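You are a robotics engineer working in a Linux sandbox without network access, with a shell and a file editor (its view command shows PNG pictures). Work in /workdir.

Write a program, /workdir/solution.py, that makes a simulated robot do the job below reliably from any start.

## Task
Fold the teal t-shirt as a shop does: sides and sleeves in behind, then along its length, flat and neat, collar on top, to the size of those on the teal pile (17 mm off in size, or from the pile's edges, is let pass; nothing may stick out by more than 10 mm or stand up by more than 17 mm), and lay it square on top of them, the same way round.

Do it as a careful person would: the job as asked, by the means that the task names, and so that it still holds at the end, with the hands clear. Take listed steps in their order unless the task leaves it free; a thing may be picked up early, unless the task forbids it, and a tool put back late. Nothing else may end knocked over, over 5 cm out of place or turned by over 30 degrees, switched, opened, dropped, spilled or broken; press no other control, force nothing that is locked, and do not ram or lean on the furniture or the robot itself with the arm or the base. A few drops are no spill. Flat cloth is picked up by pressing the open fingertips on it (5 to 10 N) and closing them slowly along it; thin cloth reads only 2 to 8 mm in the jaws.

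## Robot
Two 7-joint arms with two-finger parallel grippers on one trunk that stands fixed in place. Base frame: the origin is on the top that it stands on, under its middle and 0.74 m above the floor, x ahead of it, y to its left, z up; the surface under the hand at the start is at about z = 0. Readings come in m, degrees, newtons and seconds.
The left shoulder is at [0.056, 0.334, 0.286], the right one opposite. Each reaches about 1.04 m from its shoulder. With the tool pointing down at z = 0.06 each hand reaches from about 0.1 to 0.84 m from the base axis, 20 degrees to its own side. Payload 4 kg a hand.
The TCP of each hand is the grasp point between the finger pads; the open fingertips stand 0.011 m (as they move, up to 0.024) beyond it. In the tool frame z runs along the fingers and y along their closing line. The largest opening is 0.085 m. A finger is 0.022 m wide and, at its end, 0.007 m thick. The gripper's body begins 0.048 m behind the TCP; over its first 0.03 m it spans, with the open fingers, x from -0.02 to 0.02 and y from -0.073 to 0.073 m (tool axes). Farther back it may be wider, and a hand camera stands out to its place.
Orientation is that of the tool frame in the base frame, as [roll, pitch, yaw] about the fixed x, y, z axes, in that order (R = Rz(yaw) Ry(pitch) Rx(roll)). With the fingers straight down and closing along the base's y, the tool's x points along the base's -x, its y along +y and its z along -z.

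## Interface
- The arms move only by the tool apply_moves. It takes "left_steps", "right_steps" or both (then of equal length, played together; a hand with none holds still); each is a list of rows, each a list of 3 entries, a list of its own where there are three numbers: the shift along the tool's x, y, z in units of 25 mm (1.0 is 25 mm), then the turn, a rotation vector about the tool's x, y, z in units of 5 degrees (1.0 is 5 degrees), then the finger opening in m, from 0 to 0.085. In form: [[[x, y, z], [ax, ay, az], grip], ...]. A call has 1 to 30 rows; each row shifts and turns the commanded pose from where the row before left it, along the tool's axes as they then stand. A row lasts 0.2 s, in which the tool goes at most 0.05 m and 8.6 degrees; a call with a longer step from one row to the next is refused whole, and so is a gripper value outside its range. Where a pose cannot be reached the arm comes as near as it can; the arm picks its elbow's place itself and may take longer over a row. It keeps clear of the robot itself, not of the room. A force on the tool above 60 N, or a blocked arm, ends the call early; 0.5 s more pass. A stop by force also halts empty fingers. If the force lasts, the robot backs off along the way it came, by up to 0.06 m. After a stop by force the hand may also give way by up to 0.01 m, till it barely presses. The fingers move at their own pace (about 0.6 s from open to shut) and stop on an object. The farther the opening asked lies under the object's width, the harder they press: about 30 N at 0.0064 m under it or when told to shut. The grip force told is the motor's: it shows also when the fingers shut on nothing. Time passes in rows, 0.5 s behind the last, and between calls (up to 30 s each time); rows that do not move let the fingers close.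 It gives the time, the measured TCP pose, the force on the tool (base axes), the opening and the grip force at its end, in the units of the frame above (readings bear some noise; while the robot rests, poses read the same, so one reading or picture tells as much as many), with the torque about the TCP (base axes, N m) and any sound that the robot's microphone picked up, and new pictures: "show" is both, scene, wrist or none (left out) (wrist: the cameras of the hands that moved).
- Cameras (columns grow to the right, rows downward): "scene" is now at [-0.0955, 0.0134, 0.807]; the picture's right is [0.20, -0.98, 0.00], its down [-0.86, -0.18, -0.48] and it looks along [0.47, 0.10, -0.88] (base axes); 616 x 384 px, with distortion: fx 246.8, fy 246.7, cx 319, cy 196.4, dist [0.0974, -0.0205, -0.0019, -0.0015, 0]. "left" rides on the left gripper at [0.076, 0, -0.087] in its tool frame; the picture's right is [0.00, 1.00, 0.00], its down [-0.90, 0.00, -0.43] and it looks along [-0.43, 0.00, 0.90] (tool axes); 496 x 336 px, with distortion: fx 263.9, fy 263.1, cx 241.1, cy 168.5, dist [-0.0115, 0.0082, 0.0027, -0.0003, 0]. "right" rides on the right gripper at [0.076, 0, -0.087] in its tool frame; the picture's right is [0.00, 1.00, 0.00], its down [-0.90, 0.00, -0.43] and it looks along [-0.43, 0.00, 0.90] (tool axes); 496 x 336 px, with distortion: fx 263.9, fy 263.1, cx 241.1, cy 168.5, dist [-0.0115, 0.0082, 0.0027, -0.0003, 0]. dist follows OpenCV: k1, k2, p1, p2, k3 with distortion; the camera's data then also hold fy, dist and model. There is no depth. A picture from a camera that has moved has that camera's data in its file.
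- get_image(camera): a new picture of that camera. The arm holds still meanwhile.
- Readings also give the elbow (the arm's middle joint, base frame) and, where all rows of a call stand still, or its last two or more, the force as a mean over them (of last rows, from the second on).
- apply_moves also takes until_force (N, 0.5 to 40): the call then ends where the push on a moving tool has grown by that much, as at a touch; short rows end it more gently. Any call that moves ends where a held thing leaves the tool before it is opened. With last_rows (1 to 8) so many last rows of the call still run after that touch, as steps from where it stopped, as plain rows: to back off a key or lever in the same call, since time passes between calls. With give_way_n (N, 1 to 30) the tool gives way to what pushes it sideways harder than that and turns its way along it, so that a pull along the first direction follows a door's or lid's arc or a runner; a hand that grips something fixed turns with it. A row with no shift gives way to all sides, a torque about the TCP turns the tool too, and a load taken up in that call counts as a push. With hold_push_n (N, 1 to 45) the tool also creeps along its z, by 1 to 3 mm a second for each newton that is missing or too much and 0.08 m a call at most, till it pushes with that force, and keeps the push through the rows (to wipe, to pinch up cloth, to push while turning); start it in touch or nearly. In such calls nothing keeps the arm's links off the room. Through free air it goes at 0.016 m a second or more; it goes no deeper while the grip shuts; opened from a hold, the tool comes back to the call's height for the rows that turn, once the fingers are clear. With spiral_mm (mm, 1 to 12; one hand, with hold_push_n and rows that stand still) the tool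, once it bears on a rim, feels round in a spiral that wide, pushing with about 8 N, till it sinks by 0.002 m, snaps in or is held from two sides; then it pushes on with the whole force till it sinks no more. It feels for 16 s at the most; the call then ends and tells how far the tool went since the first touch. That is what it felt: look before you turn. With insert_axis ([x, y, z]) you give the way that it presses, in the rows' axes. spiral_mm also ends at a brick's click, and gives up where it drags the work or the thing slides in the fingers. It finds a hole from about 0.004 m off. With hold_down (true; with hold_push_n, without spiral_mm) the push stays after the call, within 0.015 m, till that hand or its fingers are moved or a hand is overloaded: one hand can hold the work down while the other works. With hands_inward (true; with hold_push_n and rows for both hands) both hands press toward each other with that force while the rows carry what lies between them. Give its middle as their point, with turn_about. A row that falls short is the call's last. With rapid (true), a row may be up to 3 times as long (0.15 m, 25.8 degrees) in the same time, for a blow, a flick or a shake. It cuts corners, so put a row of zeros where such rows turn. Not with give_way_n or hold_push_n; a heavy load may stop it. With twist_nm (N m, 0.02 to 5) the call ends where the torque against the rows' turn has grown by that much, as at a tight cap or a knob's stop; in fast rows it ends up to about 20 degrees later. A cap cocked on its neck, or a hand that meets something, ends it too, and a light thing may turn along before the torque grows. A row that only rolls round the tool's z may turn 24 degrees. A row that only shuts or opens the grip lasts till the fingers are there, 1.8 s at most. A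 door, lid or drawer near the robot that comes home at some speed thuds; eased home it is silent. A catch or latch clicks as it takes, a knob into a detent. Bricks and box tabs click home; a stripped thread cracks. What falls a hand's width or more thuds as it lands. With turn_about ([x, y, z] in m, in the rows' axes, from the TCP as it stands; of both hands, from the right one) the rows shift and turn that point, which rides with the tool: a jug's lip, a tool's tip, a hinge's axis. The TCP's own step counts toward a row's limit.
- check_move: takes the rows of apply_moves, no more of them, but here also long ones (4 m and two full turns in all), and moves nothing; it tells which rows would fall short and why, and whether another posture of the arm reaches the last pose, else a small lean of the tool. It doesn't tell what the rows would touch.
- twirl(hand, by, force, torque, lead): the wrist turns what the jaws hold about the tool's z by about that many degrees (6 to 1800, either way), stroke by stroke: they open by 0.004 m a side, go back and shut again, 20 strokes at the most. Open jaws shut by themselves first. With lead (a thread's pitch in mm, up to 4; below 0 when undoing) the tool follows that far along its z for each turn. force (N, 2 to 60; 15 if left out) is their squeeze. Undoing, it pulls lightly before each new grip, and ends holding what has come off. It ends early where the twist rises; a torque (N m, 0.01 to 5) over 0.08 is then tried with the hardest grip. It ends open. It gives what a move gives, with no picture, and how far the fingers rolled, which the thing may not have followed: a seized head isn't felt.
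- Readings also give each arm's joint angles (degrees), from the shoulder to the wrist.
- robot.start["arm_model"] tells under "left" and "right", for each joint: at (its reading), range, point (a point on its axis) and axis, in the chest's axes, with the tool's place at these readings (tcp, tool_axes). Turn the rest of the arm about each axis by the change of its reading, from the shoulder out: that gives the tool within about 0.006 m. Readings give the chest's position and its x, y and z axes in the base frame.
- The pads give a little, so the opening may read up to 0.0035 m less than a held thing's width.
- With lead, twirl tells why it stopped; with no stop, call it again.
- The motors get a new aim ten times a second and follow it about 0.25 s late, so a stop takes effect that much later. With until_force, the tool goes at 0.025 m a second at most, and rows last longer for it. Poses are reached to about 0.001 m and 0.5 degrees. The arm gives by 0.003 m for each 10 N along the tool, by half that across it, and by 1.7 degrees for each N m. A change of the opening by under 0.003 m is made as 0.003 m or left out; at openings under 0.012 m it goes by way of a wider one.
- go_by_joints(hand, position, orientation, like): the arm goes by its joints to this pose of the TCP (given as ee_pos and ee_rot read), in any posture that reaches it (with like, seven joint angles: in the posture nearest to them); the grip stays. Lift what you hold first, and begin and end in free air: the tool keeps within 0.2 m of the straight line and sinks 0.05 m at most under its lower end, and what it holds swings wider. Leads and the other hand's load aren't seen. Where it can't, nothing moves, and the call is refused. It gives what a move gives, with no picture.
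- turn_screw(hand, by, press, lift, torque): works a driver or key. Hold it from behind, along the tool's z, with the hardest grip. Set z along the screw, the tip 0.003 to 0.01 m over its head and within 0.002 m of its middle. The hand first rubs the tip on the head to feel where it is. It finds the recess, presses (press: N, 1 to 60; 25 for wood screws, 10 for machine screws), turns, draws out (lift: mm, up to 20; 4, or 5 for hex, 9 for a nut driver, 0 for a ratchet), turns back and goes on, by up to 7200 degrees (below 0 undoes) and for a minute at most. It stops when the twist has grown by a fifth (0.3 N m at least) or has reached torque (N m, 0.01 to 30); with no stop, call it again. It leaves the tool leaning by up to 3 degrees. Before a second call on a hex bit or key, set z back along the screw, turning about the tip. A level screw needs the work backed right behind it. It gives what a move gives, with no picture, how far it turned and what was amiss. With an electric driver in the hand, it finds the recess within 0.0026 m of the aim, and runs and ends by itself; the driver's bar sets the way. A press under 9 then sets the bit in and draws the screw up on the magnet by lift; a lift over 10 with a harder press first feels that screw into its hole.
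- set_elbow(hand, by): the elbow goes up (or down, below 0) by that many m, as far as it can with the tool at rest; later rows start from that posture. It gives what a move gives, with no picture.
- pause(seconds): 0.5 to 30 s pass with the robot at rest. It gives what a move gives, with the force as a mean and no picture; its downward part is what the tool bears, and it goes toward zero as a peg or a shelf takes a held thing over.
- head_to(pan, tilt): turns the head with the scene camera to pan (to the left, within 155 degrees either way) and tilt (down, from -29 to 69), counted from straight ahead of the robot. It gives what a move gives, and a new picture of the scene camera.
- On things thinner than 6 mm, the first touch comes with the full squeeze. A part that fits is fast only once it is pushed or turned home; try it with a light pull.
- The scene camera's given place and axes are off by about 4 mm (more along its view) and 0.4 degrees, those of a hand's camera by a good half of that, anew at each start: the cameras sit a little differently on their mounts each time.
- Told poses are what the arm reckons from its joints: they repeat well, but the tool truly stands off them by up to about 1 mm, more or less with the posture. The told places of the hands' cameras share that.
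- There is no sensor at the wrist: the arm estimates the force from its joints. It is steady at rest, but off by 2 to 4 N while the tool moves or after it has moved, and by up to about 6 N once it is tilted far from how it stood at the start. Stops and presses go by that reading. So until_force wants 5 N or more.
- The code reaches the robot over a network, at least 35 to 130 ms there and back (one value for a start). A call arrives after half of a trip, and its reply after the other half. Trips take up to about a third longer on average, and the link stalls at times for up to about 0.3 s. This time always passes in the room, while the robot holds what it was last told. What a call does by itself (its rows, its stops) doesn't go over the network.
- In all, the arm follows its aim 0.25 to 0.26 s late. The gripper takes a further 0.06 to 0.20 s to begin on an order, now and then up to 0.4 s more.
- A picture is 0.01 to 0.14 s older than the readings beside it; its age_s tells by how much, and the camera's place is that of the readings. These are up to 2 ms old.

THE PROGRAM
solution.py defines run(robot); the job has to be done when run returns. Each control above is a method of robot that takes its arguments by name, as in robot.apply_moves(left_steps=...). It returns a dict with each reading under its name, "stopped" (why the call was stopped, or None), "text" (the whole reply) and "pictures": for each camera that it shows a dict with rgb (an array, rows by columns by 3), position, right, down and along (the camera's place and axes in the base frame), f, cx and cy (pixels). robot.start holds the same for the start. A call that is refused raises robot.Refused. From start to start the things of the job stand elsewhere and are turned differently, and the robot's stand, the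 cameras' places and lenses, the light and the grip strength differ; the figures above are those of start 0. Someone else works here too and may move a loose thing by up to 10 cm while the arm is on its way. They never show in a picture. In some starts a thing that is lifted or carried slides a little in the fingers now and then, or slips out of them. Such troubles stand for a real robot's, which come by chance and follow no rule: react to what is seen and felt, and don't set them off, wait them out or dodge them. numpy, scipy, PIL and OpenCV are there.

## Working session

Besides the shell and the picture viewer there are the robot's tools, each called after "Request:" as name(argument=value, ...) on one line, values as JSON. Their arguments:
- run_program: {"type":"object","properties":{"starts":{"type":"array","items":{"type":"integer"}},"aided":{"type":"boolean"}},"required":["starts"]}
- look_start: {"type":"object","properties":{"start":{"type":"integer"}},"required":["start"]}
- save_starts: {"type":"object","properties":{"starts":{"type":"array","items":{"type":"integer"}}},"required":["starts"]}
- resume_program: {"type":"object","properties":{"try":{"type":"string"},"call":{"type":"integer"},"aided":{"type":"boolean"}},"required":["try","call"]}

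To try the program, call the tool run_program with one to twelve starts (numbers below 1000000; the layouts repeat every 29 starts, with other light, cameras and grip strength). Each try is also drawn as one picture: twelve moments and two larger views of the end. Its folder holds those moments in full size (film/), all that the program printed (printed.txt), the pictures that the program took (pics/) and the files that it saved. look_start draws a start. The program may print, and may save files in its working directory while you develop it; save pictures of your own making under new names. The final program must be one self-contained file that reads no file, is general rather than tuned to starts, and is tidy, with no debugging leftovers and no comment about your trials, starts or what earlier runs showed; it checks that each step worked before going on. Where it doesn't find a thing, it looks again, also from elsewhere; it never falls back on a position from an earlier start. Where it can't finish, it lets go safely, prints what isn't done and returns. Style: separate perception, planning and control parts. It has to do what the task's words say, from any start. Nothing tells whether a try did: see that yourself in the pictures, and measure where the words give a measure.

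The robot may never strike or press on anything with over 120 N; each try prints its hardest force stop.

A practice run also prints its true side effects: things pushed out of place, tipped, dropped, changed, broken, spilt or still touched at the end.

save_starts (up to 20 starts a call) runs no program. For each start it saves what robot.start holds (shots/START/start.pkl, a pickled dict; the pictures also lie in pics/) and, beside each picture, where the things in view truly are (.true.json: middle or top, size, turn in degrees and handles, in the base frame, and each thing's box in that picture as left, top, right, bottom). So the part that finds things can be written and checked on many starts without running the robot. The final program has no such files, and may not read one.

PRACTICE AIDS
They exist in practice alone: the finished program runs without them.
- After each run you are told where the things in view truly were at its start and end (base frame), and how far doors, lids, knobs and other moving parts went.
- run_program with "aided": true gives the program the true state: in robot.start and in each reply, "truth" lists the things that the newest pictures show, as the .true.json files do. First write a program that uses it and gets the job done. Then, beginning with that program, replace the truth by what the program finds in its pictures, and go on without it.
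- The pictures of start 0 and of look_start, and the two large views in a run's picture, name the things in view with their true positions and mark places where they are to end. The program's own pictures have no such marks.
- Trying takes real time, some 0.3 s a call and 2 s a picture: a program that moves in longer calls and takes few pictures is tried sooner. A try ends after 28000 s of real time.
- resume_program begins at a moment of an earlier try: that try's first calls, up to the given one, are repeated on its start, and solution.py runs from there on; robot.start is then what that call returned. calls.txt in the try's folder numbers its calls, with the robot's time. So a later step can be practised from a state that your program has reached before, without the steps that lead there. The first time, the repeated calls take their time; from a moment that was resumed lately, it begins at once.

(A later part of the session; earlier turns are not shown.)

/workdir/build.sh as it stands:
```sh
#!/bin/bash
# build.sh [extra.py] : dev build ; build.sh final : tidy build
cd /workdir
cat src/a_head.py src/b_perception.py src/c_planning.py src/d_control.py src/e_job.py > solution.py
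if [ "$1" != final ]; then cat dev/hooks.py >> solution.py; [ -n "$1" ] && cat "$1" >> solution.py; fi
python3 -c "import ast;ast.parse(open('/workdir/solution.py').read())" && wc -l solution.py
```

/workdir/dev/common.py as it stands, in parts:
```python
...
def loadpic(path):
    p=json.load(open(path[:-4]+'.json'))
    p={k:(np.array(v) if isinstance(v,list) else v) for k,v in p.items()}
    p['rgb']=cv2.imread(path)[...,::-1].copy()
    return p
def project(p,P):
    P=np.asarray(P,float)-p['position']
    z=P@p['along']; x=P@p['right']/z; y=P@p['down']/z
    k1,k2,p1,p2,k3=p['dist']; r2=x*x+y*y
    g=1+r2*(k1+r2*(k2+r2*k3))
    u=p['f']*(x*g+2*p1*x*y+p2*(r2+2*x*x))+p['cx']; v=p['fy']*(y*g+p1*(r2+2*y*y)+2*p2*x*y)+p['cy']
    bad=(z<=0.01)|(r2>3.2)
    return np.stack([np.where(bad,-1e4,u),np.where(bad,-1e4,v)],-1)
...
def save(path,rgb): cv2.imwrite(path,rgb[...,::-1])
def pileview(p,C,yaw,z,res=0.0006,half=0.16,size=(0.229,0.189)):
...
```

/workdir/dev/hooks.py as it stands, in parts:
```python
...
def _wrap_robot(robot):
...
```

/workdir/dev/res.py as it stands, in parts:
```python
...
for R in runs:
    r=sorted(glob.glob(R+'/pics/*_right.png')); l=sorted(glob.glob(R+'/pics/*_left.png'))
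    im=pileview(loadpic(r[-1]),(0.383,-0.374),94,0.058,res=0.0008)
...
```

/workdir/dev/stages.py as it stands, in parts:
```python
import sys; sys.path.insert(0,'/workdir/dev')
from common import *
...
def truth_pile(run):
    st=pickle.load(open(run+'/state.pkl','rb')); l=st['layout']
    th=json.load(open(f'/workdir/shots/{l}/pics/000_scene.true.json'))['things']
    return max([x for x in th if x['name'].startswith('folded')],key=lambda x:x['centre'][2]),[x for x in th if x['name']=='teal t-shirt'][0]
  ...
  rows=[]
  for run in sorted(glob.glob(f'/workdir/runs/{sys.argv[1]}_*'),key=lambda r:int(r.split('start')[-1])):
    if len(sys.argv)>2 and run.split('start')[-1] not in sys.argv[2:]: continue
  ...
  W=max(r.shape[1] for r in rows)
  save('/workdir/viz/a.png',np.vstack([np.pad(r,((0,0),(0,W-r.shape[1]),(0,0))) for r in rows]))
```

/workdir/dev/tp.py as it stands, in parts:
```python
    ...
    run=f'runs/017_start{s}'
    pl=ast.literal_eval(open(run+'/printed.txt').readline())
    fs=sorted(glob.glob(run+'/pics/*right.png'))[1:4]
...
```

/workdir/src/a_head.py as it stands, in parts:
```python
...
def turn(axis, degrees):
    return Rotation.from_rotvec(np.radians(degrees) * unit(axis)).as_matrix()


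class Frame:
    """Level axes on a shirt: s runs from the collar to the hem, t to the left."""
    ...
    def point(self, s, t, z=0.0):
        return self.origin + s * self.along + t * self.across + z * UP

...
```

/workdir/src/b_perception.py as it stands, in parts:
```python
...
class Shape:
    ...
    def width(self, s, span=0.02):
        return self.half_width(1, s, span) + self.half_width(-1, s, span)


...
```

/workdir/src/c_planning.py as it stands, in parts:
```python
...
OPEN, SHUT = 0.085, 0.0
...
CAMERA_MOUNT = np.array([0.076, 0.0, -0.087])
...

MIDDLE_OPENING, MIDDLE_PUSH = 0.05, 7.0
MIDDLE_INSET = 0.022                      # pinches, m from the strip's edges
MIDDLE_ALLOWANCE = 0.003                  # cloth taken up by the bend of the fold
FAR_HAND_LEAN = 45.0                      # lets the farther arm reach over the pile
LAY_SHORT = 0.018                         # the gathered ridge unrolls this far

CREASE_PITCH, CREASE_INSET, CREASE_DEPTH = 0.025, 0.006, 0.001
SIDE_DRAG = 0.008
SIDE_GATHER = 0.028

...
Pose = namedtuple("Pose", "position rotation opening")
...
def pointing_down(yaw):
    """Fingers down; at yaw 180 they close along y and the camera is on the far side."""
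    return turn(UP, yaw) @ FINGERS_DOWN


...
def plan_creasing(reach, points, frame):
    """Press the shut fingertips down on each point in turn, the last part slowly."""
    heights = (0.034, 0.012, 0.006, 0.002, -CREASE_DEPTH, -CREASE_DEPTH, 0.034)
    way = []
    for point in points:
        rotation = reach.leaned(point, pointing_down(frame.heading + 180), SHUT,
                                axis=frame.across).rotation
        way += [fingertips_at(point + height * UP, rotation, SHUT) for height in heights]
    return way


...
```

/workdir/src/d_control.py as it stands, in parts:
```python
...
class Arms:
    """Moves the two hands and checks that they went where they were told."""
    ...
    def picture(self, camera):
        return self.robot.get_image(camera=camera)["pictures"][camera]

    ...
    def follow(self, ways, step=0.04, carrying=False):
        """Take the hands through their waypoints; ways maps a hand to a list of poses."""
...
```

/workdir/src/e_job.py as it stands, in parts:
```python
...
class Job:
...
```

Request:
run_program(starts=[6,10,12,25,18,24,1,2,3,11,17,21], aided=true)

```text
start 6: the program ran to its end; ended at 125 s after 41 calls; force stops 0; side effects: none; picture: runs/021_start6/film.png
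truly, at the start (base frame, m): teal t-shirt middle [0.384, 0.017, 0.002], its own corners (two of the hem, then the upper outer ends) [[0.615, -0.15, 0.002], [0.616, 0.183, 0.002], [0.27, 0.269, 0.003], [0.269, -0.235, 0.003]], the middle of its top edge [0.181, 0.017, 0.002], 100% lying open; folded teal t-shirt middle [0.383, -0.374, 0.031], turned 94.0 degrees; dye lot cards box middle [0.565, 0.385, 0.03], turned -90.0 degrees; folded teal t-shirt middle [0.371, -0.38, 0.01], turned 91.0 degrees; purple shade leaf middle [0.386, 0.495, 0.016], turned -91.0 degrees; orange shade leaf middle [0.312, 0.495, 0.016], turned -89.0 degrees; leaf rest middle [0.275, 0.495, 0.007], turned -90.0 degrees; blue shade leaf middle [0.238, 0.495, 0.016], turned -93.0 degrees
truly, at the end (base frame, m): teal t-shirt middle [0.402, -0.371, 0.056], its own corners (two of the hem, then the upper outer ends) [[0.323, -0.455, 0.046], [0.331, -0.301, 0.053], [0.332, -0.373, 0.049], [0.332, -0.369, 0.056]], the middle of its top edge [0.284, -0.382, 0.043], 30% lying open; dye lot cards box middle [0.565, 0.385, 0.03], turned -90.0 degrees; purple shade leaf middle [0.386, 0.495, 0.016], turned -91.0 degrees; folded teal t-shirt middle [0.383, -0.374, 0.031], turned 94.0 degrees; orange shade leaf middle [0.312, 0.495, 0.016], turned -89.0 degrees; folded teal t-shirt middle [0.371, -0.38, 0.01], turned 91.0 degrees; leaf rest middle [0.275, 0.495, 0.007], turned -90.0 degrees; blue shade leaf middle [0.238, 0.495, 0.016], turned -93.0 degrees; yellow shade leaf middle [0.164, 0.495, 0.016], turned -88.0 degrees
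VARY {'MIDDLE_INSET': 0.038, 'MIDDLE_OPENING': 0.06, 'MIDDLE_PUSH': 8, 'CREASE': False}
STACK s -107..122 t -105..117 disc 12 -1 dh -2.5 | disc [399, -377] hd 1.4 col -120 len 228 L 106 110 97 80 R 102 102 88 81
  top 83 corners [(-68, -73), (-50, 79), (-54, 7), (-53, 11)]

start 10: the program ran to its end; ended at 124 s after 41 calls; force stops 0; side effects: none; picture: runs/021_start10/film.png
truly, at the start (base frame, m): teal t-shirt middle [0.364, -0.059, 0.002], its own corners (two of the hem, then the upper outer ends) [[0.603, -0.214, 0.002], [0.587, 0.119, 0.002], [0.237, 0.187, 0.003], [0.262, -0.317, 0.003]], the middle of its top edge [0.161, -0.07, 0.002], 100% lying open; dye lot cards box middle [0.565, 0.335, 0.03], turned -90.0 degrees; folded teal t-shirt middle [0.465, -0.428, 0.031], turned 109.0 degrees; folded teal t-shirt middle [0.457, -0.438, 0.01], turned 106.0 degrees; purple shade leaf middle [0.386, 0.445, 0.016], turned -91.0 degrees; orange shade leaf middle [0.312, 0.445, 0.016], turned -89.0 degrees; leaf rest middle [0.275, 0.445, 0.007], turned -90.0 degrees
truly, at the end (base frame, m): teal t-shirt middle [0.477, -0.421, 0.054], its own corners (two of the hem, then the upper outer ends) [[0.41, -0.529, 0.046], [0.358, -0.368, 0.043], [0.424, -0.389, 0.066], [0.424, -0.41, 0.063]], the middle of its top edge [0.374, -0.473, 0.043], 30% lying open; dye lot cards box middle [0.565, 0.335, 0.03], turned -90.0 degrees; purple shade leaf middle [0.386, 0.445, 0.016], turned -91.0 degrees; orange shade leaf middle [0.312, 0.445, 0.016], turned -89.0 degrees; folded teal t-shirt middle [0.465, -0.428, 0.031], turned 109.0 degrees; leaf rest middle [0.275, 0.445, 0.007], turned -90.0 degrees; blue shade leaf middle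 [0.238, 0.445, 0.016], turned -93.0 degrees; folded teal t-shirt middle [0.457, -0.438, 0.01], turned 106.0 degrees; yellow shade leaf middle [0.164, 0.445, 0.016], turned -88.0 degrees; leaflet middle [0.559, 0.68, 0.133], turned -90.0 degrees; back cover middle [0.36, 0.68, 0.036], turned -90.0 degrees; cover rest middle [0.36, 0.68, 0.007], turned -90.0 degrees
VARY {'MIDDLE_INSET': 0.048, 'MIDDLE_OPENING': 0.06, 'MIDDLE_PUSH': 8, 'CREASE': False}
STACK s -112..117 t -107..114 disc 17 -4 dh -0.6 | disc [480, -425] hd 18.4 col -129 len 227 L 116 112 101 90 R 102 96 87 78
  top 80 corners [(-82, -79), (-79, 89), (-23, 47), (-30, 28)]

start 12: the program ran to its end; ended at 118 s after 41 calls; force stops 0; side effects: none; picture: runs/021_start12/film.png
truly, at the start (base frame, m): teal t-shirt middle [0.39, 0.003, 0.002], its own corners (two of the hem, then the upper outer ends) [[0.629, -0.153, 0.002], [0.613, 0.18, 0.002], [0.263, 0.249, 0.003], [0.287, -0.255, 0.003]], the middle of its top edge [0.187, -0.007, 0.002], 100% lying open; folded teal t-shirt middle [0.409, -0.375, 0.031], turned 100.0 degrees; folded teal t-shirt middle [0.398, -0.387, 0.01], turned 98.0 degrees; dye lot cards box middle [0.615, 0.385, 0.03], turned -90.0 degrees; purple shade leaf middle [0.436, 0.495, 0.016], turned -91.0 degrees; orange shade leaf middle [0.362, 0.495, 0.016], turned -89.0 degrees; leaf rest middle [0.325, 0.495, 0.007], turned -90.0 degrees; blue shade leaf middle [0.288, 0.495, 0.016], turned -93.0 degrees; yellow shade leaf middle [0.214, 0.495, 0.016], turned -88.0 degrees
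truly, at the end (base frame, m): teal t-shirt middle [0.435, -0.368, 0.061], its own corners (two of the hem, then the upper outer ends) [[0.354, -0.438, 0.049], [0.357, -0.352, 0.05], [0.362, -0.338, 0.074], [0.373, -0.364, 0.074]], the middle of its top edge [0.331, -0.391, 0.043], 26% lying open; purple shade leaf middle [0.436, 0.495, 0.016], turned -91.0 degrees; orange shade leaf middle [0.362, 0.495, 0.016], turned -89.0 degrees; dye lot cards box middle [0.615, 0.385, 0.03], turned -90.0 degrees; folded teal t-shirt middle [0.409, -0.375, 0.031], turned 100.0 degrees; leaf rest middle [0.325, 0.495, 0.007], turned -90.0 degrees; blue shade leaf middle [0.288, 0.495, 0.016], turned -93.0 degrees; folded teal t-shirt middle [0.398, -0.387, 0.01], turned 98.0 degrees; yellow shade leaf middle [0.214, 0.495, 0.016], turned -88.0 degrees
VARY {'MIDDLE_INSET': 0.058, 'MIDDLE_OPENING': 0.06, 'MIDDLE_PUSH': 8, 'CREASE': False}
STACK s -94..122 t -95..107 disc 19 1 dh -1.3 | disc [435, -369] hd 9.0 col -114 len 216 L 103 94 91 R 95 95 91
  top 86 corners [(-72, -52), (-54, 31), (-47, 44), (-41, 17)]

start 25: the program ran to its end; ended at 117 s after 41 calls; force stops 0; side effects: none; picture: runs/021_start25/film.png
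truly, at the start (base frame, m): teal t-shirt middle [0.399, -0.001, 0.002], its own corners (two of the hem, then the upper outer ends) [[0.645, -0.146, 0.002], [0.614, 0.186, 0.002], [0.262, 0.24, 0.003], [0.307, -0.262, 0.003]], the middle of its top edge [0.197, -0.019, 0.002], 100% lying open; folded teal t-shirt middle [0.439, -0.364, 0.031], turned 100.0 degrees; dye lot cards box middle [0.565, 0.385, 0.03], turned -90.0 degrees; folded teal t-shirt middle [0.428, -0.376, 0.01], turned 98.0 degrees; purple shade leaf middle [0.386, 0.495, 0.016], turned -91.0 degrees; orange shade leaf middle [0.312, 0.495, 0.016], turned -89.0 degrees; leaf rest middle [0.275, 0.495, 0.007], turned -90.0 degrees; blue shade leaf middle [0.238, 0.495, 0.016], turned -93.0 degrees
truly, at the end (base frame, m): teal t-shirt middle [0.463, -0.36, 0.055], its own corners (two of the hem, then the upper outer ends) [[0.396, -0.447, 0.045], [0.399, -0.323, 0.052], [0.421, -0.385, 0.056], [0.4, -0.35, 0.056]], the middle of its top edge [0.348, -0.37, 0.043], 30% lying open; dye lot cards box middle [0.565, 0.385, 0.03], turned -90.0 degrees; purple shade leaf middle [0.386, 0.495, 0.016], turned -91.0 degrees; folded teal t-shirt middle [0.441, -0.361, 0.031], turned 99.0 degrees; orange shade leaf middle [0.312, 0.495, 0.016], turned -89.0 degrees; folded teal t-shirt middle [0.43, -0.372, 0.01], turned 96.0 degrees; leaf rest middle [0.275, 0.495, 0.007], turned -90.0 degrees; blue shade leaf middle [0.238, 0.495, 0.016], turned -93.0 degrees; yellow shade leaf middle [0.164, 0.495, 0.016], turned -88.0 degrees
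VARY {'MIDDLE_INSET': 0.038, 'MIDDLE_OPENING': 0.08, 'MIDDLE_PUSH': 8, 'CREASE': False}
STACK s -106..129 t -111..123 disc 23 13 dh -2.5 | disc [454, -353] hd 8.7 col -126 len 228 L 103 104 95 80 R 114 124 107 102
  top 79 corners [(-51, -68), (-25, 52), (-15, -12), (-29, 25)]

start 18: the program ran to its end; ended at 118 s after 41 calls; force stops 0; side effects: none; picture: runs/021_start18/film.png
truly, at the start (base frame, m): teal t-shirt middle [0.391, 0.002, 0.002], its own corners (two of the hem, then the upper outer ends) [[0.611, -0.179, 0.002], [0.633, 0.153, 0.002], [0.293, 0.262, 0.003], [0.26, -0.242, 0.003]], the middle of its top edge [0.188, 0.015, 0.002], 100% lying open; dye lot cards box middle [0.615, 0.385, 0.03], turned -90.0 degrees; folded teal t-shirt middle [0.39, -0.396, 0.031], turned 78.0 degrees; folded teal t-shirt middle [0.38, -0.394, 0.01], turned 75.0 degrees; purple shade leaf middle [0.436, 0.495, 0.016], turned -91.0 degrees; orange shade leaf middle [0.362, 0.495, 0.016], turned -89.0 degrees; leaf rest middle [0.325, 0.495, 0.007], turned -90.0 degrees; blue shade leaf middle [0.288, 0.495, 0.016], turned -93.0 degrees
truly, at the end (base frame, m): teal t-shirt middle [0.417, -0.4, 0.055], its own corners (two of the hem, then the upper outer ends) [[0.328, -0.431, 0.048], [0.35, -0.339, 0.048], [0.376, -0.418, 0.055], [0.362, -0.362, 0.06]], the middle of its top edge [0.299, -0.373, 0.043], 30% lying open; purple shade leaf middle [0.436, 0.495, 0.016], turned -91.0 degrees; orange shade leaf middle [0.362, 0.495, 0.016], turned -89.0 degrees; dye lot cards box middle [0.615, 0.385, 0.03], turned -90.0 degrees; folded teal t-shirt middle [0.39, -0.396, 0.031], turned 78.0 degrees; leaf rest middle [0.325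, 0.495, 0.007], turned -90.0 degrees; blue shade leaf middle [0.288, 0.495, 0.016], turned -93.0 degrees; folded teal t-shirt middle [0.38, -0.394, 0.01], turned 75.0 degrees; yellow shade leaf middle [0.214, 0.495, 0.016], turned -88.0 degrees
VARY {'MIDDLE_INSET': 0.048, 'MIDDLE_OPENING': 0.08, 'MIDDLE_PUSH': 8, 'CREASE': False}
STACK s -104..131 t -100..104 disc 16 12 dh 1.0 | disc [409, -391] hd -11.1 col -119 len 231 L 83 91 82 79 R 110 106 97 90
  top 80 corners [(-54, -45), (-52, 49), (-10, -22), (-35, 29)]

start 24: the program ran to its end; ended at 117 s after 41 calls; force stops 0; side effects: none; picture: runs/021_start24/film.png
truly, at the start (base frame, m): teal t-shirt middle [0.366, -0.016, 0.002], its own corners (two of the hem, then the upper outer ends) [[0.596, -0.185, 0.002], [0.599, 0.148, 0.002], [0.254, 0.238, 0.003], [0.249, -0.267, 0.003]], the middle of its top edge [0.163, -0.014, 0.002], 100% lying open; folded teal t-shirt middle [0.45, -0.4, 0.031], turned 98.0 degrees; folded teal t-shirt middle [0.438, -0.41, 0.01], turned 96.0 degrees; dye lot cards box middle [0.565, 0.385, 0.03], turned -90.0 degrees; purple shade leaf middle [0.386, 0.495, 0.016], turned -91.0 degrees; orange shade leaf middle [0.312, 0.495, 0.016], turned -89.0 degrees; leaf rest middle [0.275, 0.495, 0.007], turned -90.0 degrees; blue shade leaf middle [0.238, 0.495, 0.016], turned -93.0 degrees
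truly, at the end (base frame, m): teal t-shirt middle [0.477, -0.395, 0.057], its own corners (two of the hem, then the upper outer ends) [[0.385, -0.443, 0.052], [0.394, -0.326, 0.056], [0.426, -0.372, 0.075], [0.426, -0.377, 0.073]], the middle of its top edge [0.372, -0.424, 0.045], 27% lying open; dye lot cards box middle [0.565, 0.385, 0.03], turned -90.0 degrees; purple shade leaf middle [0.386, 0.495, 0.016], turned -91.0 degrees; folded teal t-shirt middle [0.45, -0.4, 0.031], turned 98.0 degrees; orange shade leaf middle [0.312, 0.495, 0.016], turned -89.0 degrees; folded teal t-shirt middle [0.438, -0.41, 0.01], turned 96.0 degrees; leaf rest middle [0.275, 0.495, 0.007], turned -90.0 degrees; blue shade leaf middle [0.238, 0.495, 0.016], turned -93.0 degrees; yellow shade leaf middle [0.164, 0.495, 0.016], turned -88.0 degrees
VARY {'MIDDLE_INSET': 0.058, 'MIDDLE_OPENING': 0.08, 'MIDDLE_PUSH': 8, 'CREASE': False}
STACK s -96..127 t -100..108 disc 29 -8 dh -2.8 | disc [480, -403] hd 5.9 col -126 len 223 L 111 106 100 87 R 92 93 87 75
  top 82 corners [(-71, -32), (-44, 81), (-20, 31), (-20, 26)]

start 1: the program ran to its end; ended at 163 s after 51 calls; force stops 0; side effects: none; picture: runs/021_start1/film.png
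truly, at the start (base frame, m): teal t-shirt middle [0.399, 0.039, 0.002], its own corners (two of the hem, then the upper outer ends) [[0.636, -0.12, 0.002], [0.625, 0.212, 0.002], [0.276, 0.287, 0.003], [0.292, -0.217, 0.003]], the middle of its top edge [0.196, 0.032, 0.002], 100% lying open; dye lot cards box middle [0.565, 0.435, 0.03], turned -90.0 degrees; folded teal t-shirt middle [0.38, -0.352, 0.031], turned 91.0 degrees; folded teal t-shirt middle [0.37, -0.356, 0.01], turned 88.0 degrees; purple shade leaf middle [0.386, 0.545, 0.016], turned -91.0 degrees; orange shade leaf middle [0.312, 0.545, 0.016], turned -89.0 degrees; leaf rest middle [0.275, 0.545, 0.007], turned -90.0 degrees; blue shade leaf middle [0.238, 0.545, 0.016], turned -93.0 degrees
truly, at the end (base frame, m): teal t-shirt middle [0.405, -0.349, 0.055], its own corners (two of the hem, then the upper outer ends) [[0.315, -0.407, 0.043], [0.318, -0.25, 0.045], [0.366, -0.386, 0.047], [0.357, -0.294, 0.063]], the middle of its top edge [0.287, -0.349, 0.043], 29% lying open; dye lot cards box middle [0.565, 0.435, 0.03], turned -90.0 degrees; folded teal t-shirt middle [0.38, -0.352, 0.031], turned 91.0 degrees; purple shade leaf middle [0.386, 0.545, 0.016], turned -91.0 degrees; folded teal t-shirt middle [0.37, -0.356, 0.01], turned 88.0 degrees; orange shade leaf middle [0.312, 0.545, 0.016], turned -89.0 degrees; leaf rest middle [0.275, 0.545, 0.007], turned -90.0 degrees; blue shade leaf middle [0.238, 0.545, 0.016], turned -93.0 degrees; yellow shade leaf middle [0.164, 0.545, 0.016], turned -88.0 degrees
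VARY {'MIDDLE_INSET': 0.038, 'MIDDLE_OPENING': 0.06, 'MIDDLE_PUSH': 8, 'CREASE': True}
STACK s -102..124 t -97..112 disc 20 6 dh -2.6 | disc [404, -346] hd -1.7 col -121 len 224 L 103 96 88 68 R 97 98 93 82
  top 78 corners [(-70, -53), (-65, 103), (-19, -33), (-26, 58)]

start 2: the program ran to its end; ended at 154 s after 51 calls; force stops 0; side effects: none; picture: runs/021_start2/film.png
truly, at the start (base frame, m): teal t-shirt middle [0.395, -0.006, 0.002], its own corners (two of the hem, then the upper outer ends) [[0.64, -0.152, 0.002], [0.611, 0.18, 0.002], [0.258, 0.235, 0.003], [0.304, -0.268, 0.003]], the middle of its top edge [0.193, -0.025, 0.002], 100% lying open; folded teal t-shirt middle [0.501, -0.336, 0.031], turned 91.0 degrees; folded teal t-shirt middle [0.491, -0.34, 0.01], turned 88.0 degrees; dye lot cards box middle [0.565, 0.385, 0.03], turned -90.0 degrees
truly, at the end (base frame, m): teal t-shirt middle [0.529, -0.332, 0.055], its own corners (two of the hem, then the upper outer ends) [[0.452, -0.38, 0.054], [0.449, -0.236, 0.036], [0.48, -0.276, 0.066], [0.477, -0.31, 0.064]], the middle of its top edge [0.412, -0.349, 0.043], 30% lying open; dye lot cards box middle [0.565, 0.385, 0.03], turned -90.0 degrees; purple shade leaf middle [0.386, 0.495, 0.016], turned -91.0 degrees; folded teal t-shirt middle [0.502, -0.336, 0.031], turned 91.0 degrees; orange shade leaf middle [0.312, 0.495, 0.016], turned -89.0 degrees; folded teal t-shirt middle [0.491, -0.34, 0.01], turned 88.0 degrees; leaf rest middle [0.275, 0.495, 0.007], turned -90.0 degrees; blue shade leaf middle [0.238, 0.495, 0.016], turned -93.0 degrees; yellow shade leaf middle [0.164, 0.495, 0.016], turned -88.0 degrees
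VARY {'MIDDLE_INSET': 0.048, 'MIDDLE_OPENING': 0.06, 'MIDDLE_PUSH': 8, 'CREASE': True}
STACK s -101..131 t -102..115 disc 20 -3 dh -2.8 | disc [526, -339] hd -1.3 col -123 len 234 L 102 117 105 91 R 101 99 88 82
  top 80 corners [(-54, -42), (-54, 101), (-24, 60), (-27, 26)]

start 3: the program ran to its end; ended at 161 s after 51 calls; force stops 0; side effects: none; picture: runs/021_start3/film.png
truly, at the start (base frame, m): teal t-shirt middle [0.398, -0.01, 0.002], its own corners (two of the hem, then the upper outer ends) [[0.619, -0.19, 0.002], [0.639, 0.143, 0.002], [0.298, 0.249, 0.003], [0.268, -0.255, 0.003]], the middle of its top edge [0.195, 0.002, 0.002], 100% lying open; folded teal t-shirt middle [0.511, -0.411, 0.031], turned 90.0 degrees; dye lot cards box middle [0.565, 0.385, 0.03], turned -90.0 degrees; folded teal t-shirt middle [0.501, -0.413, 0.01], turned 87.0 degrees; purple shade leaf middle [0.386, 0.495, 0.016], turned -91.0 degrees; orange shade leaf middle [0.312, 0.495, 0.016], turned -89.0 degrees; leaf rest middle [0.275, 0.495, 0.007], turned -90.0 degrees; blue shade leaf middle [0.238, 0.495, 0.016], turned -93.0 degrees
truly, at the end (base frame, m): teal t-shirt middle [0.526, -0.409, 0.054], its own corners (two of the hem, then the upper outer ends) [[0.426, -0.448, 0.053], [0.439, -0.341, 0.049], [0.475, -0.412, 0.053], [0.481, -0.371, 0.057]], the middle of its top edge [0.412, -0.419, 0.043], 28% lying open; dye lot cards box middle [0.565, 0.385, 0.03], turned -90.0 degrees; purple shade leaf middle [0.386, 0.495, 0.016], turned -91.0 degrees; folded teal t-shirt middle [0.511, -0.411, 0.031], turned 90.0 degrees; orange shade leaf middle [0.312, 0.495, 0.016], turned -89.0 degrees; folded teal t-shirt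 middle [0.501, -0.413, 0.01], turned 87.0 degrees; leaf rest middle [0.275, 0.495, 0.007], turned -90.0 degrees; blue shade leaf middle [0.238, 0.495, 0.016], turned -93.0 degrees
VARY {'MIDDLE_INSET': 0.058, 'MIDDLE_OPENING': 0.06, 'MIDDLE_PUSH': 8, 'CREASE': True}
STACK s -105..113 t -96..105 disc 17 -9 dh -3.2 | disc [530, -418] hd -3.6 col -124 len 217 L 109 106 98 R 82 87 81
  top 82 corners [(-86, -39), (-73, 67), (-37, -3), (-31, 37)]

start 11: the program ran to its end; ended at 154 s after 50 calls; force stops 0; side effects: none; picture: runs/021_start11/film.png
truly, at the start (base frame, m): teal t-shirt middle [0.403, -0.067, 0.002], its own corners (two of the hem, then the upper outer ends) [[0.636, -0.232, 0.002], [0.633, 0.101, 0.002], [0.286, 0.184, 0.003], [0.29, -0.32, 0.003]], the middle of its top edge [0.2, -0.068, 0.002], 100% lying open; folded teal t-shirt middle [0.427, -0.432, 0.031], turned 106.0 degrees; folded teal t-shirt middle [0.418, -0.444, 0.01], turned 104.0 degrees; dye lot cards box middle [0.565, 0.335, 0.03], turned -90.0 degrees
truly, at the end (base frame, m): teal t-shirt middle [0.452, -0.423, 0.056], its own corners (two of the hem, then the upper outer ends) [[0.382, -0.498, 0.052], [0.349, -0.387, 0.048], [0.402, -0.383, 0.071], [0.392, -0.421, 0.06]], the middle of its top edge [0.349, -0.465, 0.043], 29% lying open; purple shade leaf middle [0.386, 0.445, 0.016], turned -91.0 degrees; dye lot cards box middle [0.565, 0.335, 0.03], turned -90.0 degrees; orange shade leaf middle [0.312, 0.445, 0.016], turned -89.0 degrees; folded teal t-shirt middle [0.427, -0.432, 0.031], turned 106.0 degrees; leaf rest middle [0.275, 0.445, 0.007], turned -90.0 degrees; blue shade leaf middle [0.238, 0.445, 0.016], turned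 -93.0 degrees; folded teal t-shirt middle [0.418, -0.444, 0.01], turned 104.0 degrees; yellow shade leaf middle [0.164, 0.445, 0.016], turned -88.0 degrees; leaflet middle [0.559, 0.68, 0.133], turned -90.0 degrees; back cover middle [0.36, 0.68, 0.036], turned -90.0 degrees; cover rest middle [0.36, 0.68, 0.007], turned -90.0 degrees
VARY {'MIDDLE_INSET': 0.038, 'MIDDLE_OPENING': 0.08, 'MIDDLE_PUSH': 8, 'CREASE': True}
STACK s -94..127 t -104..106 disc 25 -1 dh -0.6 | disc [450, -426] hd 16.0 col -118 len 219 L 106 102 91 R 100 101 90
  top 78 corners [(-61, -50), (-61, 65), (-9, 53), (-29, 20)]

start 17: the program ran to its end; ended at 165 s after 50 calls; force stops 0; side effects: none; picture: runs/021_start17/film.png
truly, at the start (base frame, m): teal t-shirt middle [0.37, -0.014, 0.002], its own corners (two of the hem, then the upper outer ends) [[0.591, -0.194, 0.002], [0.611, 0.138, 0.002], [0.271, 0.245, 0.003], [0.24, -0.258, 0.003]], the middle of its top edge [0.167, -0.001, 0.002], 100% lying open; folded teal t-shirt middle [0.493, -0.367, 0.031], turned 86.0 degrees; folded teal t-shirt middle [0.483, -0.366, 0.01], turned 84.0 degrees; dye lot cards box middle [0.565, 0.385, 0.03], turned -90.0 degrees
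truly, at the end (base frame, m): teal t-shirt middle [0.521, -0.371, 0.055], its own corners (two of the hem, then the upper outer ends) [[0.449, -0.415, 0.044], [0.453, -0.314, 0.053], [0.479, -0.399, 0.059], [0.454, -0.333, 0.055]], the middle of its top edge [0.407, -0.348, 0.043], 29% lying open; dye lot cards box middle [0.565, 0.385, 0.03], turned -90.0 degrees; purple shade leaf middle [0.386, 0.495, 0.016], turned -91.0 degrees; folded teal t-shirt middle [0.493, -0.367, 0.031], turned 86.0 degrees; orange shade leaf middle [0.312, 0.495, 0.016], turned -89.0 degrees; folded teal t-shirt middle [0.483, -0.366, 0.01], turned 84.0 degrees; leaf rest middle [0.275, 0.495, 0.007], turned -90.0 degrees; blue shade leaf middle [0.238, 0.495, 0.016], turned -93.0 degrees; yellow shade leaf middle [0.164, 0.495, 0.016], turned -88.0 degrees
VARY {'MIDDLE_INSET': 0.048, 'MIDDLE_OPENING': 0.08, 'MIDDLE_PUSH': 8, 'CREASE': True}
STACK s -100..132 t -103..107 disc 21 7 dh -1.8 | disc [518, -363] hd -5.3 col -119 len 227 L 97 92 80 70 R 109 108 98 92
  top 80 corners [(-44, -48), (-46, 52), (-15, -30), (-44, 33)]

start 21: the program ran to its end; ended at 166 s after 51 calls; force stops 0; side effects: none; picture: runs/021_start21/film.png
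truly, at the start (base frame, m): teal t-shirt middle [0.338, -0.015, 0.002], its own corners (two of the hem, then the upper outer ends) [[0.576, -0.173, 0.002], [0.563, 0.16, 0.002], [0.214, 0.232, 0.003], [0.233, -0.272, 0.003]], the middle of its top edge [0.135, -0.023, 0.002], 100% lying open; folded teal t-shirt middle [0.48, -0.388, 0.031], turned 87.0 degrees; folded teal t-shirt middle [0.47, -0.388, 0.01], turned 84.0 degrees; dye lot cards box middle [0.565, 0.385, 0.03], turned -90.0 degrees; purple shade leaf middle [0.386, 0.495, 0.016], turned -91.0 degrees; orange shade leaf middle [0.312, 0.495, 0.016], turned -89.0 degrees; leaf rest middle [0.275, 0.495, 0.007], turned -90.0 degrees; blue shade leaf middle [0.238, 0.495, 0.016], turned -93.0 degrees
truly, at the end (base frame, m): teal t-shirt middle [0.518, -0.391, 0.057], its own corners (two of the hem, then the upper outer ends) [[0.45, -0.442, 0.052], [0.442, -0.344, 0.043], [0.482, -0.404, 0.051], [0.472, -0.344, 0.058]], the middle of its top edge [0.402, -0.386, 0.043], 27% lying open; dye lot cards box middle [0.565, 0.385, 0.03], turned -90.0 degrees; purple shade leaf middle [0.386, 0.495, 0.016], turned -91.0 degrees; folded teal t-shirt middle [0.48, -0.388, 0.031], turned 87.0 degrees; orange shade leaf middle [0.312, 0.495, 0.016], turned -89.0 degrees; folded teal t-shirt middle [0.47, -0.388, 0.01], turned 84.0 degrees; leaf rest middle [0.275, 0.495, 0.007], turned -90.0 degrees; blue shade leaf middle [0.238, 0.495, 0.016], turned -93.0 degrees; yellow shade leaf middle [0.164, 0.495, 0.016], turned -88.0 degrees
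VARY {'MIDDLE_INSET': 0.058, 'MIDDLE_OPENING': 0.08, 'MIDDLE_PUSH': 8, 'CREASE': True}
STACK s -94..136 t -95..96 disc 30 6 dh -0.3 | disc [516, -388] hd -3.2 col -123 len 228 L 83 83 79 74 R 95 99 90 88
  top 84 corners [(-34, -51), (-46, 45), (-4, -12), (-17, 47)]
```

```bash
cd /workdir; cat > dev/stacks.py <<'E'
import sys; sys.path.insert(0,'/workdir/dev')
from stages import *
ims=[]
for run in sorted(glob.glob(f'/workdir/runs/{sys.argv[1]}_*'),key=lambda r:int(r.split('start')[-1])):
    try: pl,sh=truth_pile(run)
    except Exception: continue
    f=[f for f in sorted(glob.glob(run+'/pics/*_right.png'))][-1]
    im=cv2.resize(pileview(loadpic(f),pl['centre'],pl['yaw'],0.058),(330,330),interpolation=cv2.INTER_AREA)
    tx=open(run+'/printed.txt').read(); m=re.search(r'VARY (.*)',tx)
    cv2.putText(im,run.split('/')[-1]+' '+(' '.join(str(v) for v in ast.literal_eval(m.group(1)).values()) if m else ''),(3,14),0,0.45,(255,255,0),1); ims.append(im)
n=4 if len(ims)>6 else 3
while len(ims)%n: ims.append(ims[0]*0)
save('/workdir/viz/a.png',np.vstack([np.hstack(ims[i:i+n]) for i in range(0,len(ims),n)]))
E
python3 dev/stacks.py 021; for r in runs/021_*; do echo $r; grep SHIRT $r/log.txt | tail -n +3; done
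```

```text
runs/021_start1
SHIRT disc [311, 31] hd 3.5 col -123 len 437 L 82 83 83 84 86 91 90 R 84 84 80 84 91 93 91 top 0.025
SHIRT disc [311, 32] hd 3.8 col -121 len 431 L 84 84 86 85 86 90 84 R 90 88 85 88 94 95 87 top 0.02
runs/021_start10
SHIRT disc [281, -62] hd 1.1 col -126 len 436 L 96 99 99 99 100 101 95 R 91 87 84 84 84 86 84 top 0.026
runs/021_start11
SHIRT disc [317, -61] hd -0.9 col -120 len 429 L 83 86 88 89 85 94 R 94 91 85 85 85 84 top 0.026
SHIRT disc [316, -60] hd -0.4 col -121 len 428 L 87 88 87 89 85 90 R 95 93 87 88 89 89 top 0.025
runs/021_start12
SHIRT disc [302, 0] hd 2.0 col -118 len 430 L 91 91 92 90 89 91 84 R 85 85 84 87 90 92 86 top 0.028
runs/021_start17
SHIRT disc [282, -8] hd -3.5 col -117 len 432 L 86 86 85 84 84 87 85 R 92 88 85 90 94 96 90 top 0.024
SHIRT disc [284, -5] hd -3.3 col -119 len 430 L 86 86 85 83 82 85 80 R 94 93 89 95 98 99 90 top 0.024
runs/021_start18
SHIRT disc [308, 8] hd -5.0 col -121 len 433 L 75 76 78 81 84 86 82 R 101 98 94 95 98 99 94 top 0.024
runs/021_start2
SHIRT disc [309, -17] hd 5.2 col -128 len 441 L 93 94 94 92 93 95 95 R 93 90 87 87 89 92 95 top 0.025
SHIRT disc [309, -16] hd 5.2 col -126 len 435 L 94 95 94 94 96 98 92 R 92 92 90 90 93 94 92 top 0.024
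runs/021_start21
SHIRT disc [250, -20] hd 0.3 col -119 len 438 L 76 79 80 81 83 84 85 R 97 96 90 88 88 91 94 top 0.025
SHIRT disc [253, -21] hd 1.5 col -119 len 430 L 79 80 81 83 84 85 R 95 94 92 95 91 97 top 0.024
runs/021_start24
SHIRT disc [281, -17] hd -2.0 col -125 len 444 L 95 97 98 98 99 101 102 R 89 88 85 84 85 86 89 top 0.025
runs/021_start25
SHIRT disc [316, -7] hd 4.4 col -125 len 441 L 94 94 90 87 90 90 92 R 104 100 98 99 99 101 98 top 0.024
runs/021_start3
SHIRT disc [309, -12] hd -4.3 col -124 len 438 L 95 98 100 101 102 104 98 R 83 80 76 76 78 80 80 top 0.023
SHIRT disc [310, -11] hd -4.3 col -123 len 436 L 98 99 99 100 101 105 97 R 82 86 81 80 83 85 83 top 0.023
runs/021_start6
SHIRT disc [301, 24] hd -1.5 col -120 len 431 L 91 92 91 90 91 93 86 R 95 88 85 86 90 90 87 top 0.025
```

View /workdir/viz/a.png

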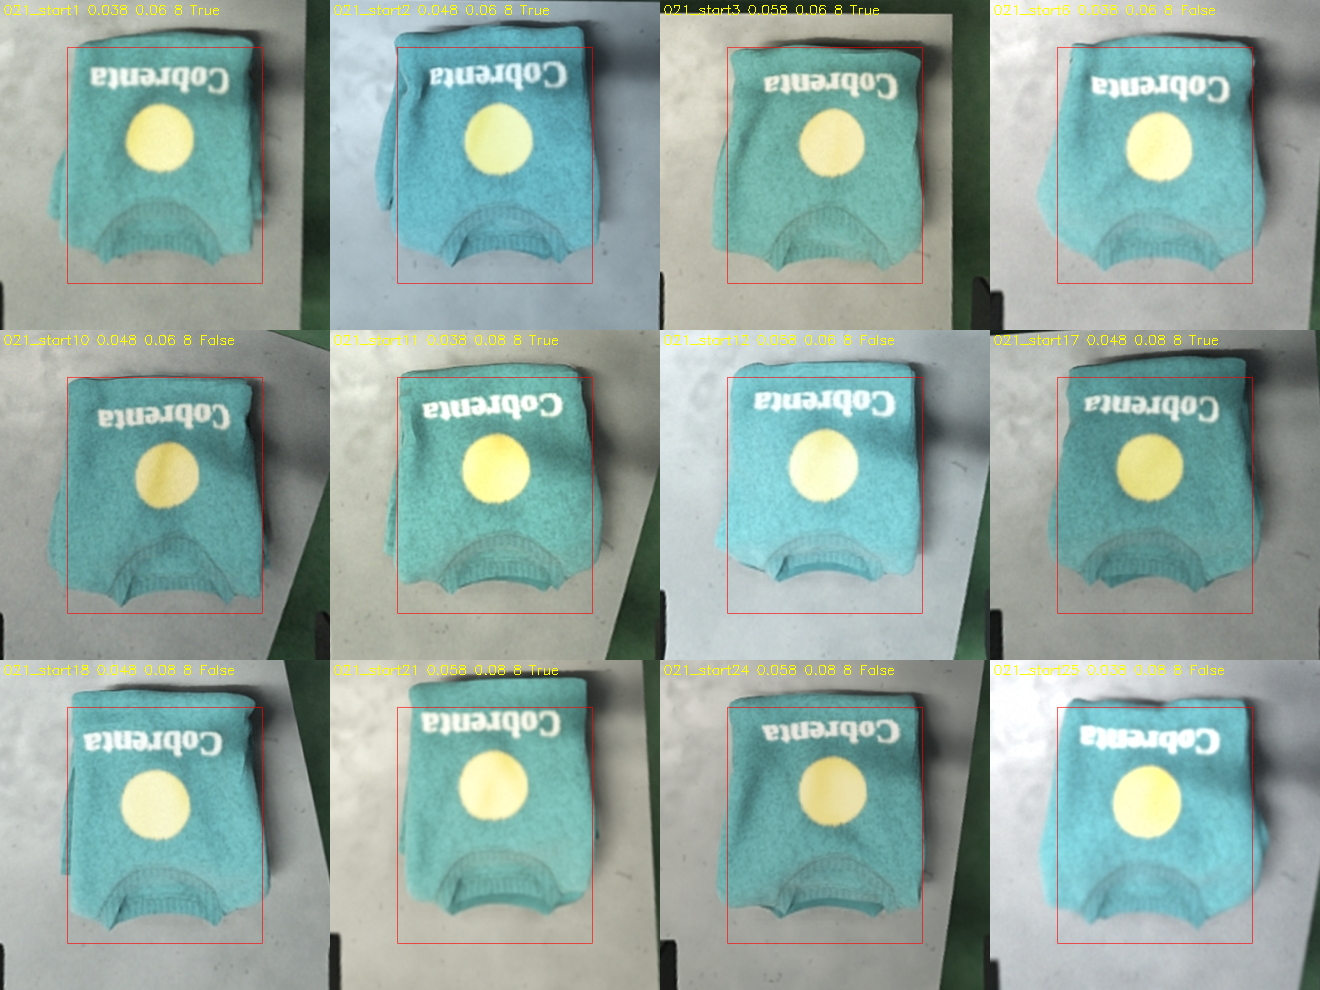

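```bash
cd /workdir; grep -n "get_image\|pinch" runs/021_start21/log.txt | cut -c1-100; grep PILE runs/021_start21/log.txt; cat > dev/hm.py <<'E'
import sys; sys.path.insert(0,'/workdir/dev')
from common import *
def heightmap(pics,C,heading,hs,ht,z0,z1,res=0.001,win=9):
    a=np.radians(heading); u=np.array([np.cos(a),np.sin(a),0]); v=np.array([-u[1],u[0],0])
    U,V=np.meshgrid(np.arange(hs,-hs,-res),np.arange(ht,-ht,-res),indexing='ij')
    zs=np.arange(z0,z1,0.001); sc=[]
    gs=[]
    for p in pics:
        g=p['rgb'].astype(np.float32).sum(2); g=cv2.GaussianBlur(g,(0,0),0.6)-cv2.GaussianBlur(g,(0,0),2.5); gs.append(g)
    for z in zs:
        P=np.array([C[0],C[1],z])+U[...,None]*u+V[...,None]*v; ims=[]
        for p,g in zip(pics,gs):
            uv=project(p,P).astype(np.float32); ims.append(cv2.remap(g,uv[...,0],uv[...,1],cv2.INTER_LINEAR))
        B=lambda x:cv2.GaussianBlur(x,(0,0),win/2.5)
        s=0;n=0
        for i in range(len(ims)):
            for j in range(i):
                s=s+B(ims[i]*ims[j])/np.sqrt(B(ims[i]**2)*B(ims[j]**2)+1e-3); n+=1
        sc.append(s/n)
    sc=np.array(sc); H=zs[sc.argmax(0)]; return H,sc.max(0),U,V,u,v
def show(pics,C,heading,hs,ht,z0,z1,base):
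    H,S,U,V,u,v=heightmap(pics,C,heading,hs,ht,z0,z1)
    H=cv2.medianBlur(H.astype(np.float32),5)
    P=np.array([C[0],C[1],0])+U[...,None]*u+V[...,None]*v+H[...,None]*np.array([0,0,1.])
    uv=project(pics[0],P).astype(np.float32); rgb=cv2.remap(pics[0]['rgb'],uv[...,0],uv[...,1],cv2.INTER_LINEAR)
    col=cv2.applyColorMap(np.clip((H-base)/0.045*255,0,255).astype(np.uint8),cv2.COLORMAP_TURBO)[...,::-1].copy()
    col[S<0.25]=0
    col=cv2.resize(col,None,fx=1.5,fy=1.5,interpolation=cv2.INTER_NEAREST); rgb=cv2.resize(rgb,None,fx=1.5,fy=1.5)
    for r in range(15,H.shape[0],25):
        for c in range(15,H.shape[1],25):
            if S[r,c]>0.25: cv2.putText(col,'%d'%round((H[r,c]-base)*1e3),(int(c*1.5)-8,int(r*1.5)+4),0,0.38,(0,0,0),1)
    return rgb,col
E
cat > dev/x.py <<'E'
def run(robot):
    robot=_wrap_robot(robot); a=Arms(robot)
    f=Frame((0.484,-0.390),-3)
    for t in(0.0,0.05,-0.05):
        R=pointing_down(f.heading+180)@turn(np.array([0,1.,0]),15)
        a.follow({'right':[Pose(f.point(0.01,t,0.34)-R@CAMERA_MOUNT,R,OPEN)]}); a.picture('right')
E
./build.sh dev/x.py
```

```text
9:#4 get_image measure_pile/view_from/picture 
13:#6 get_image measure_pile/view_from/picture 
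20:#9 get_image measure_shirt/view_from/picture 
31:#13 [72] t=41.8 apply_moves fold_side/drape/pinch stop=None
49:#20 get_image look_again/measure_shirt/view_from/picture 
60:#24 [188] t=70.0 apply_moves fold_side/drape/pinch stop=None
78:#31 get_image look_again/measure_shirt/view_from/picture 
106:#41 get_image look_again/measure_shirt/view_from/picture 
117:#45 [588] t=145.4 apply_moves fold_onto_pile/drape/pinch stop=None
133:#51 get_image measure_stack/view_from/picture 
PILE [ 0.4866 -0.3921  0.    ] -2.8 0.222 x 0.184 top 0.042
719 solution.py
```

Request:
resume_program(try="021_start21", call=51)

```text
start 21: the program ran to its end; ended at 171 s after 6 calls; force stops 0; side effects: none; picture: runs/022_start21/film.png
truly, at the start (base frame, m): teal t-shirt middle [0.338, -0.015, 0.002], its own corners (two of the hem, then the upper outer ends) [[0.576, -0.173, 0.002], [0.563, 0.16, 0.002], [0.214, 0.232, 0.003], [0.233, -0.272, 0.003]], the middle of its top edge [0.135, -0.023, 0.002], 100% lying open; folded teal t-shirt middle [0.48, -0.388, 0.031], turned 87.0 degrees; folded teal t-shirt middle [0.47, -0.388, 0.01], turned 84.0 degrees; dye lot cards box middle [0.565, 0.385, 0.03], turned -90.0 degrees; purple shade leaf middle [0.386, 0.495, 0.016], turned -91.0 degrees; orange shade leaf middle [0.312, 0.495, 0.016], turned -89.0 degrees; leaf rest middle [0.275, 0.495, 0.007], turned -90.0 degrees; blue shade leaf middle [0.238, 0.495, 0.016], turned -93.0 degrees
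truly, at the end (base frame, m): teal t-shirt middle [0.518, -0.391, 0.057], its own corners (two of the hem, then the upper outer ends) [[0.45, -0.442, 0.052], [0.442, -0.344, 0.043], [0.482, -0.404, 0.051], [0.472, -0.344, 0.058]], the middle of its top edge [0.402, -0.386, 0.043], 27% lying open; folded teal t-shirt middle [0.48, -0.388, 0.031], turned 87.0 degrees; folded teal t-shirt middle [0.47, -0.388, 0.01], turned 84.0 degrees; dye lot cards box middle [0.565, 0.385, 0.03], turned -90.0 degrees; purple shade leaf middle [0.386, 0.495, 0.016], turned -91.0 degrees; orange shade leaf middle [0.312, 0.495, 0.016], turned -89.0 degrees; leaf rest middle [0.275, 0.495, 0.007], turned -90.0 degrees; blue shade leaf middle [0.238, 0.495, 0.016], turned -93.0 degrees; yellow shade leaf middle [0.164, 0.495, 0.016], turned -88.0 degrees
```

```bash
cd /workdir; python3 - <<'E'
import sys; sys.path.insert(0,'/workdir/dev')
from hm import *
import glob
pics=[loadpic(f) for f in sorted(glob.glob('runs/022_start21/pics/*right.png'))[-3:]]
rgb,col=show(pics,(0.495,-0.39),-3,0.15,0.125,-0.005,0.095,0.042)
save('viz/a.png',np.hstack([rgb,col]))
E
```

```text
(no output)
```

View /workdir/viz/a.png

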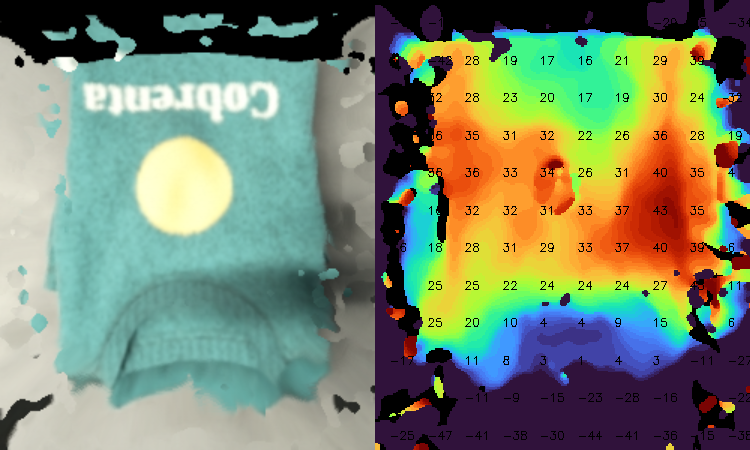

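```bash
cd /workdir; cat >> dev/hooks.py <<'E'
_ST=[]
def _stereo(j,hand,tag,frame,pts,z,tilt=15):
    R=pointing_down(frame.heading+180)@turn(np.array([0,1.,0]),tilt); ps=[]
    for s,t in pts:
        j.arms.follow({hand:[Pose(frame.point(s,t,z)-R@CAMERA_MOUNT,R,OPEN)]}); ps.append({k:v for k,v in j.arms.picture(hand).items()})
    _ST.append((tag,frame.origin,frame.heading,ps)); _pk.dump(_ST,open('stereo.pkl','wb'))
def _hook_stereo():
    def a(j,hand):
        sh=j.shirt
        if sh.width(0.25)<0.22: _stereo(j,hand,'strip',Frame(sh.frame.point(0.09,0),sh.frame.heading),[(0.09,0.04),(0.09,-0.04)],0.37)
    o=Job.look_again
    def g(j,hand): o(j,hand); a(j,hand)
    Job.look_again=g
    o2=Job.measure_stack
    def g2(j):
        _stereo(j,'right','stack',j.pile.frame,[(0.03,0.04),(0.03,-0.04)],0.34); return o2(j)
    Job.measure_stack=g2
E
python3 - <<'E'
p='/workdir/src/c_planning.py'; s=open(p).read()
s=s.replace("MIDDLE_OPENING, MIDDLE_PUSH = 0.05, 7.0","MIDDLE_OPENING, MIDDLE_PUSH = 0.06, 8.0").replace("MIDDLE_INSET = 0.022","MIDDLE_INSET = 0.058").replace("LAY_SHORT = 0.018","LAY_SHORT = 0.028")
s=s.replace("heights = (0.034, 0.012, 0.006, 0.002, -CREASE_DEPTH, -CREASE_DEPTH, 0.034)","heights = (0.034, 0.012, 0.006, 0.002, -CREASE_DEPTH, -CREASE_DEPTH, *[-CREASE_DEPTH] * CREASE_DWELL, 0.034)").replace("SIDE_DRAG = 0.008","SIDE_DRAG = 0.008\nCREASE_DWELL = 0")
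open(p,'w').write(s)
E
cat > dev/x.py <<'E'
_hook_stereo()
def _VARY(l):
    i=[6,12,25,18,1,2].index(l)
    return {'CREASE_DEPTH':(0.001,0.005)[i%2],'CREASE_INSET':(0.003,0.012,0.008)[i//2],'CREASE_DWELL':(0,0,5)[i//2]}
E
cat > dev/hms.py <<'E'
import sys; sys.path.insert(0,'/workdir/dev')
from hm import *
import glob,re,ast
rows=[]
for run in sorted(glob.glob(f'/workdir/runs/{sys.argv[1]}_*'),key=lambda r:int(r.split('start')[-1])):
    if len(sys.argv)>2 and run.split('start')[-1] not in sys.argv[2:]: continue
    if not os.path.exists(run+'/stereo.pkl'): continue
    r=[]
    for tag,C,hd,ps in pickle.load(open(run+'/stereo.pkl','rb')):
        ps=[{k:(np.array(v) if isinstance(v,list) else v) for k,v in p.items()} for p in ps]
        if tag=='strip': rgb,col=show(ps,C,hd,0.235,0.115,-0.008,0.04,0.0); r.append(col)
        else:
            rgb,col=show(ps,C,hd,0.14,0.115,0.03,0.095,0.042); r.append(np.vstack([col,rgb[30:-105]]))
    H=max(x.shape[0] for x in r); r=np.hstack([np.pad(x,((0,H-x.shape[0]),(0,4),(0,0))) for x in r]).copy()
    tx=open(run+'/printed.txt').read(); m=re.search(r'VARY (.*)',tx)
    cv2.putText(r,run.split('/')[-1]+' '+(' '.join(str(v) for v in ast.literal_eval(m.group(1)).values()) if m else ''),(3,14),0,0.5,(255,255,255),1); rows.append(r)
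H=max(r.shape[0] for r in rows); W=max(r.shape[1] for r in rows); rows=[np.pad(r,((0,H-r.shape[0]),(0,W-r.shape[1]),(0,0))) for r in rows]
n=max(1,2100//W)
if len(rows)<n: n=len(rows)
while len(rows)%n: rows.append(rows[0]*0)
save('/workdir/viz/a.png',np.vstack([np.hstack(rows[i:i+n]) for i in range(0,len(rows),n)]))
E
./build.sh dev/x.py
```

```text
735 solution.py
```

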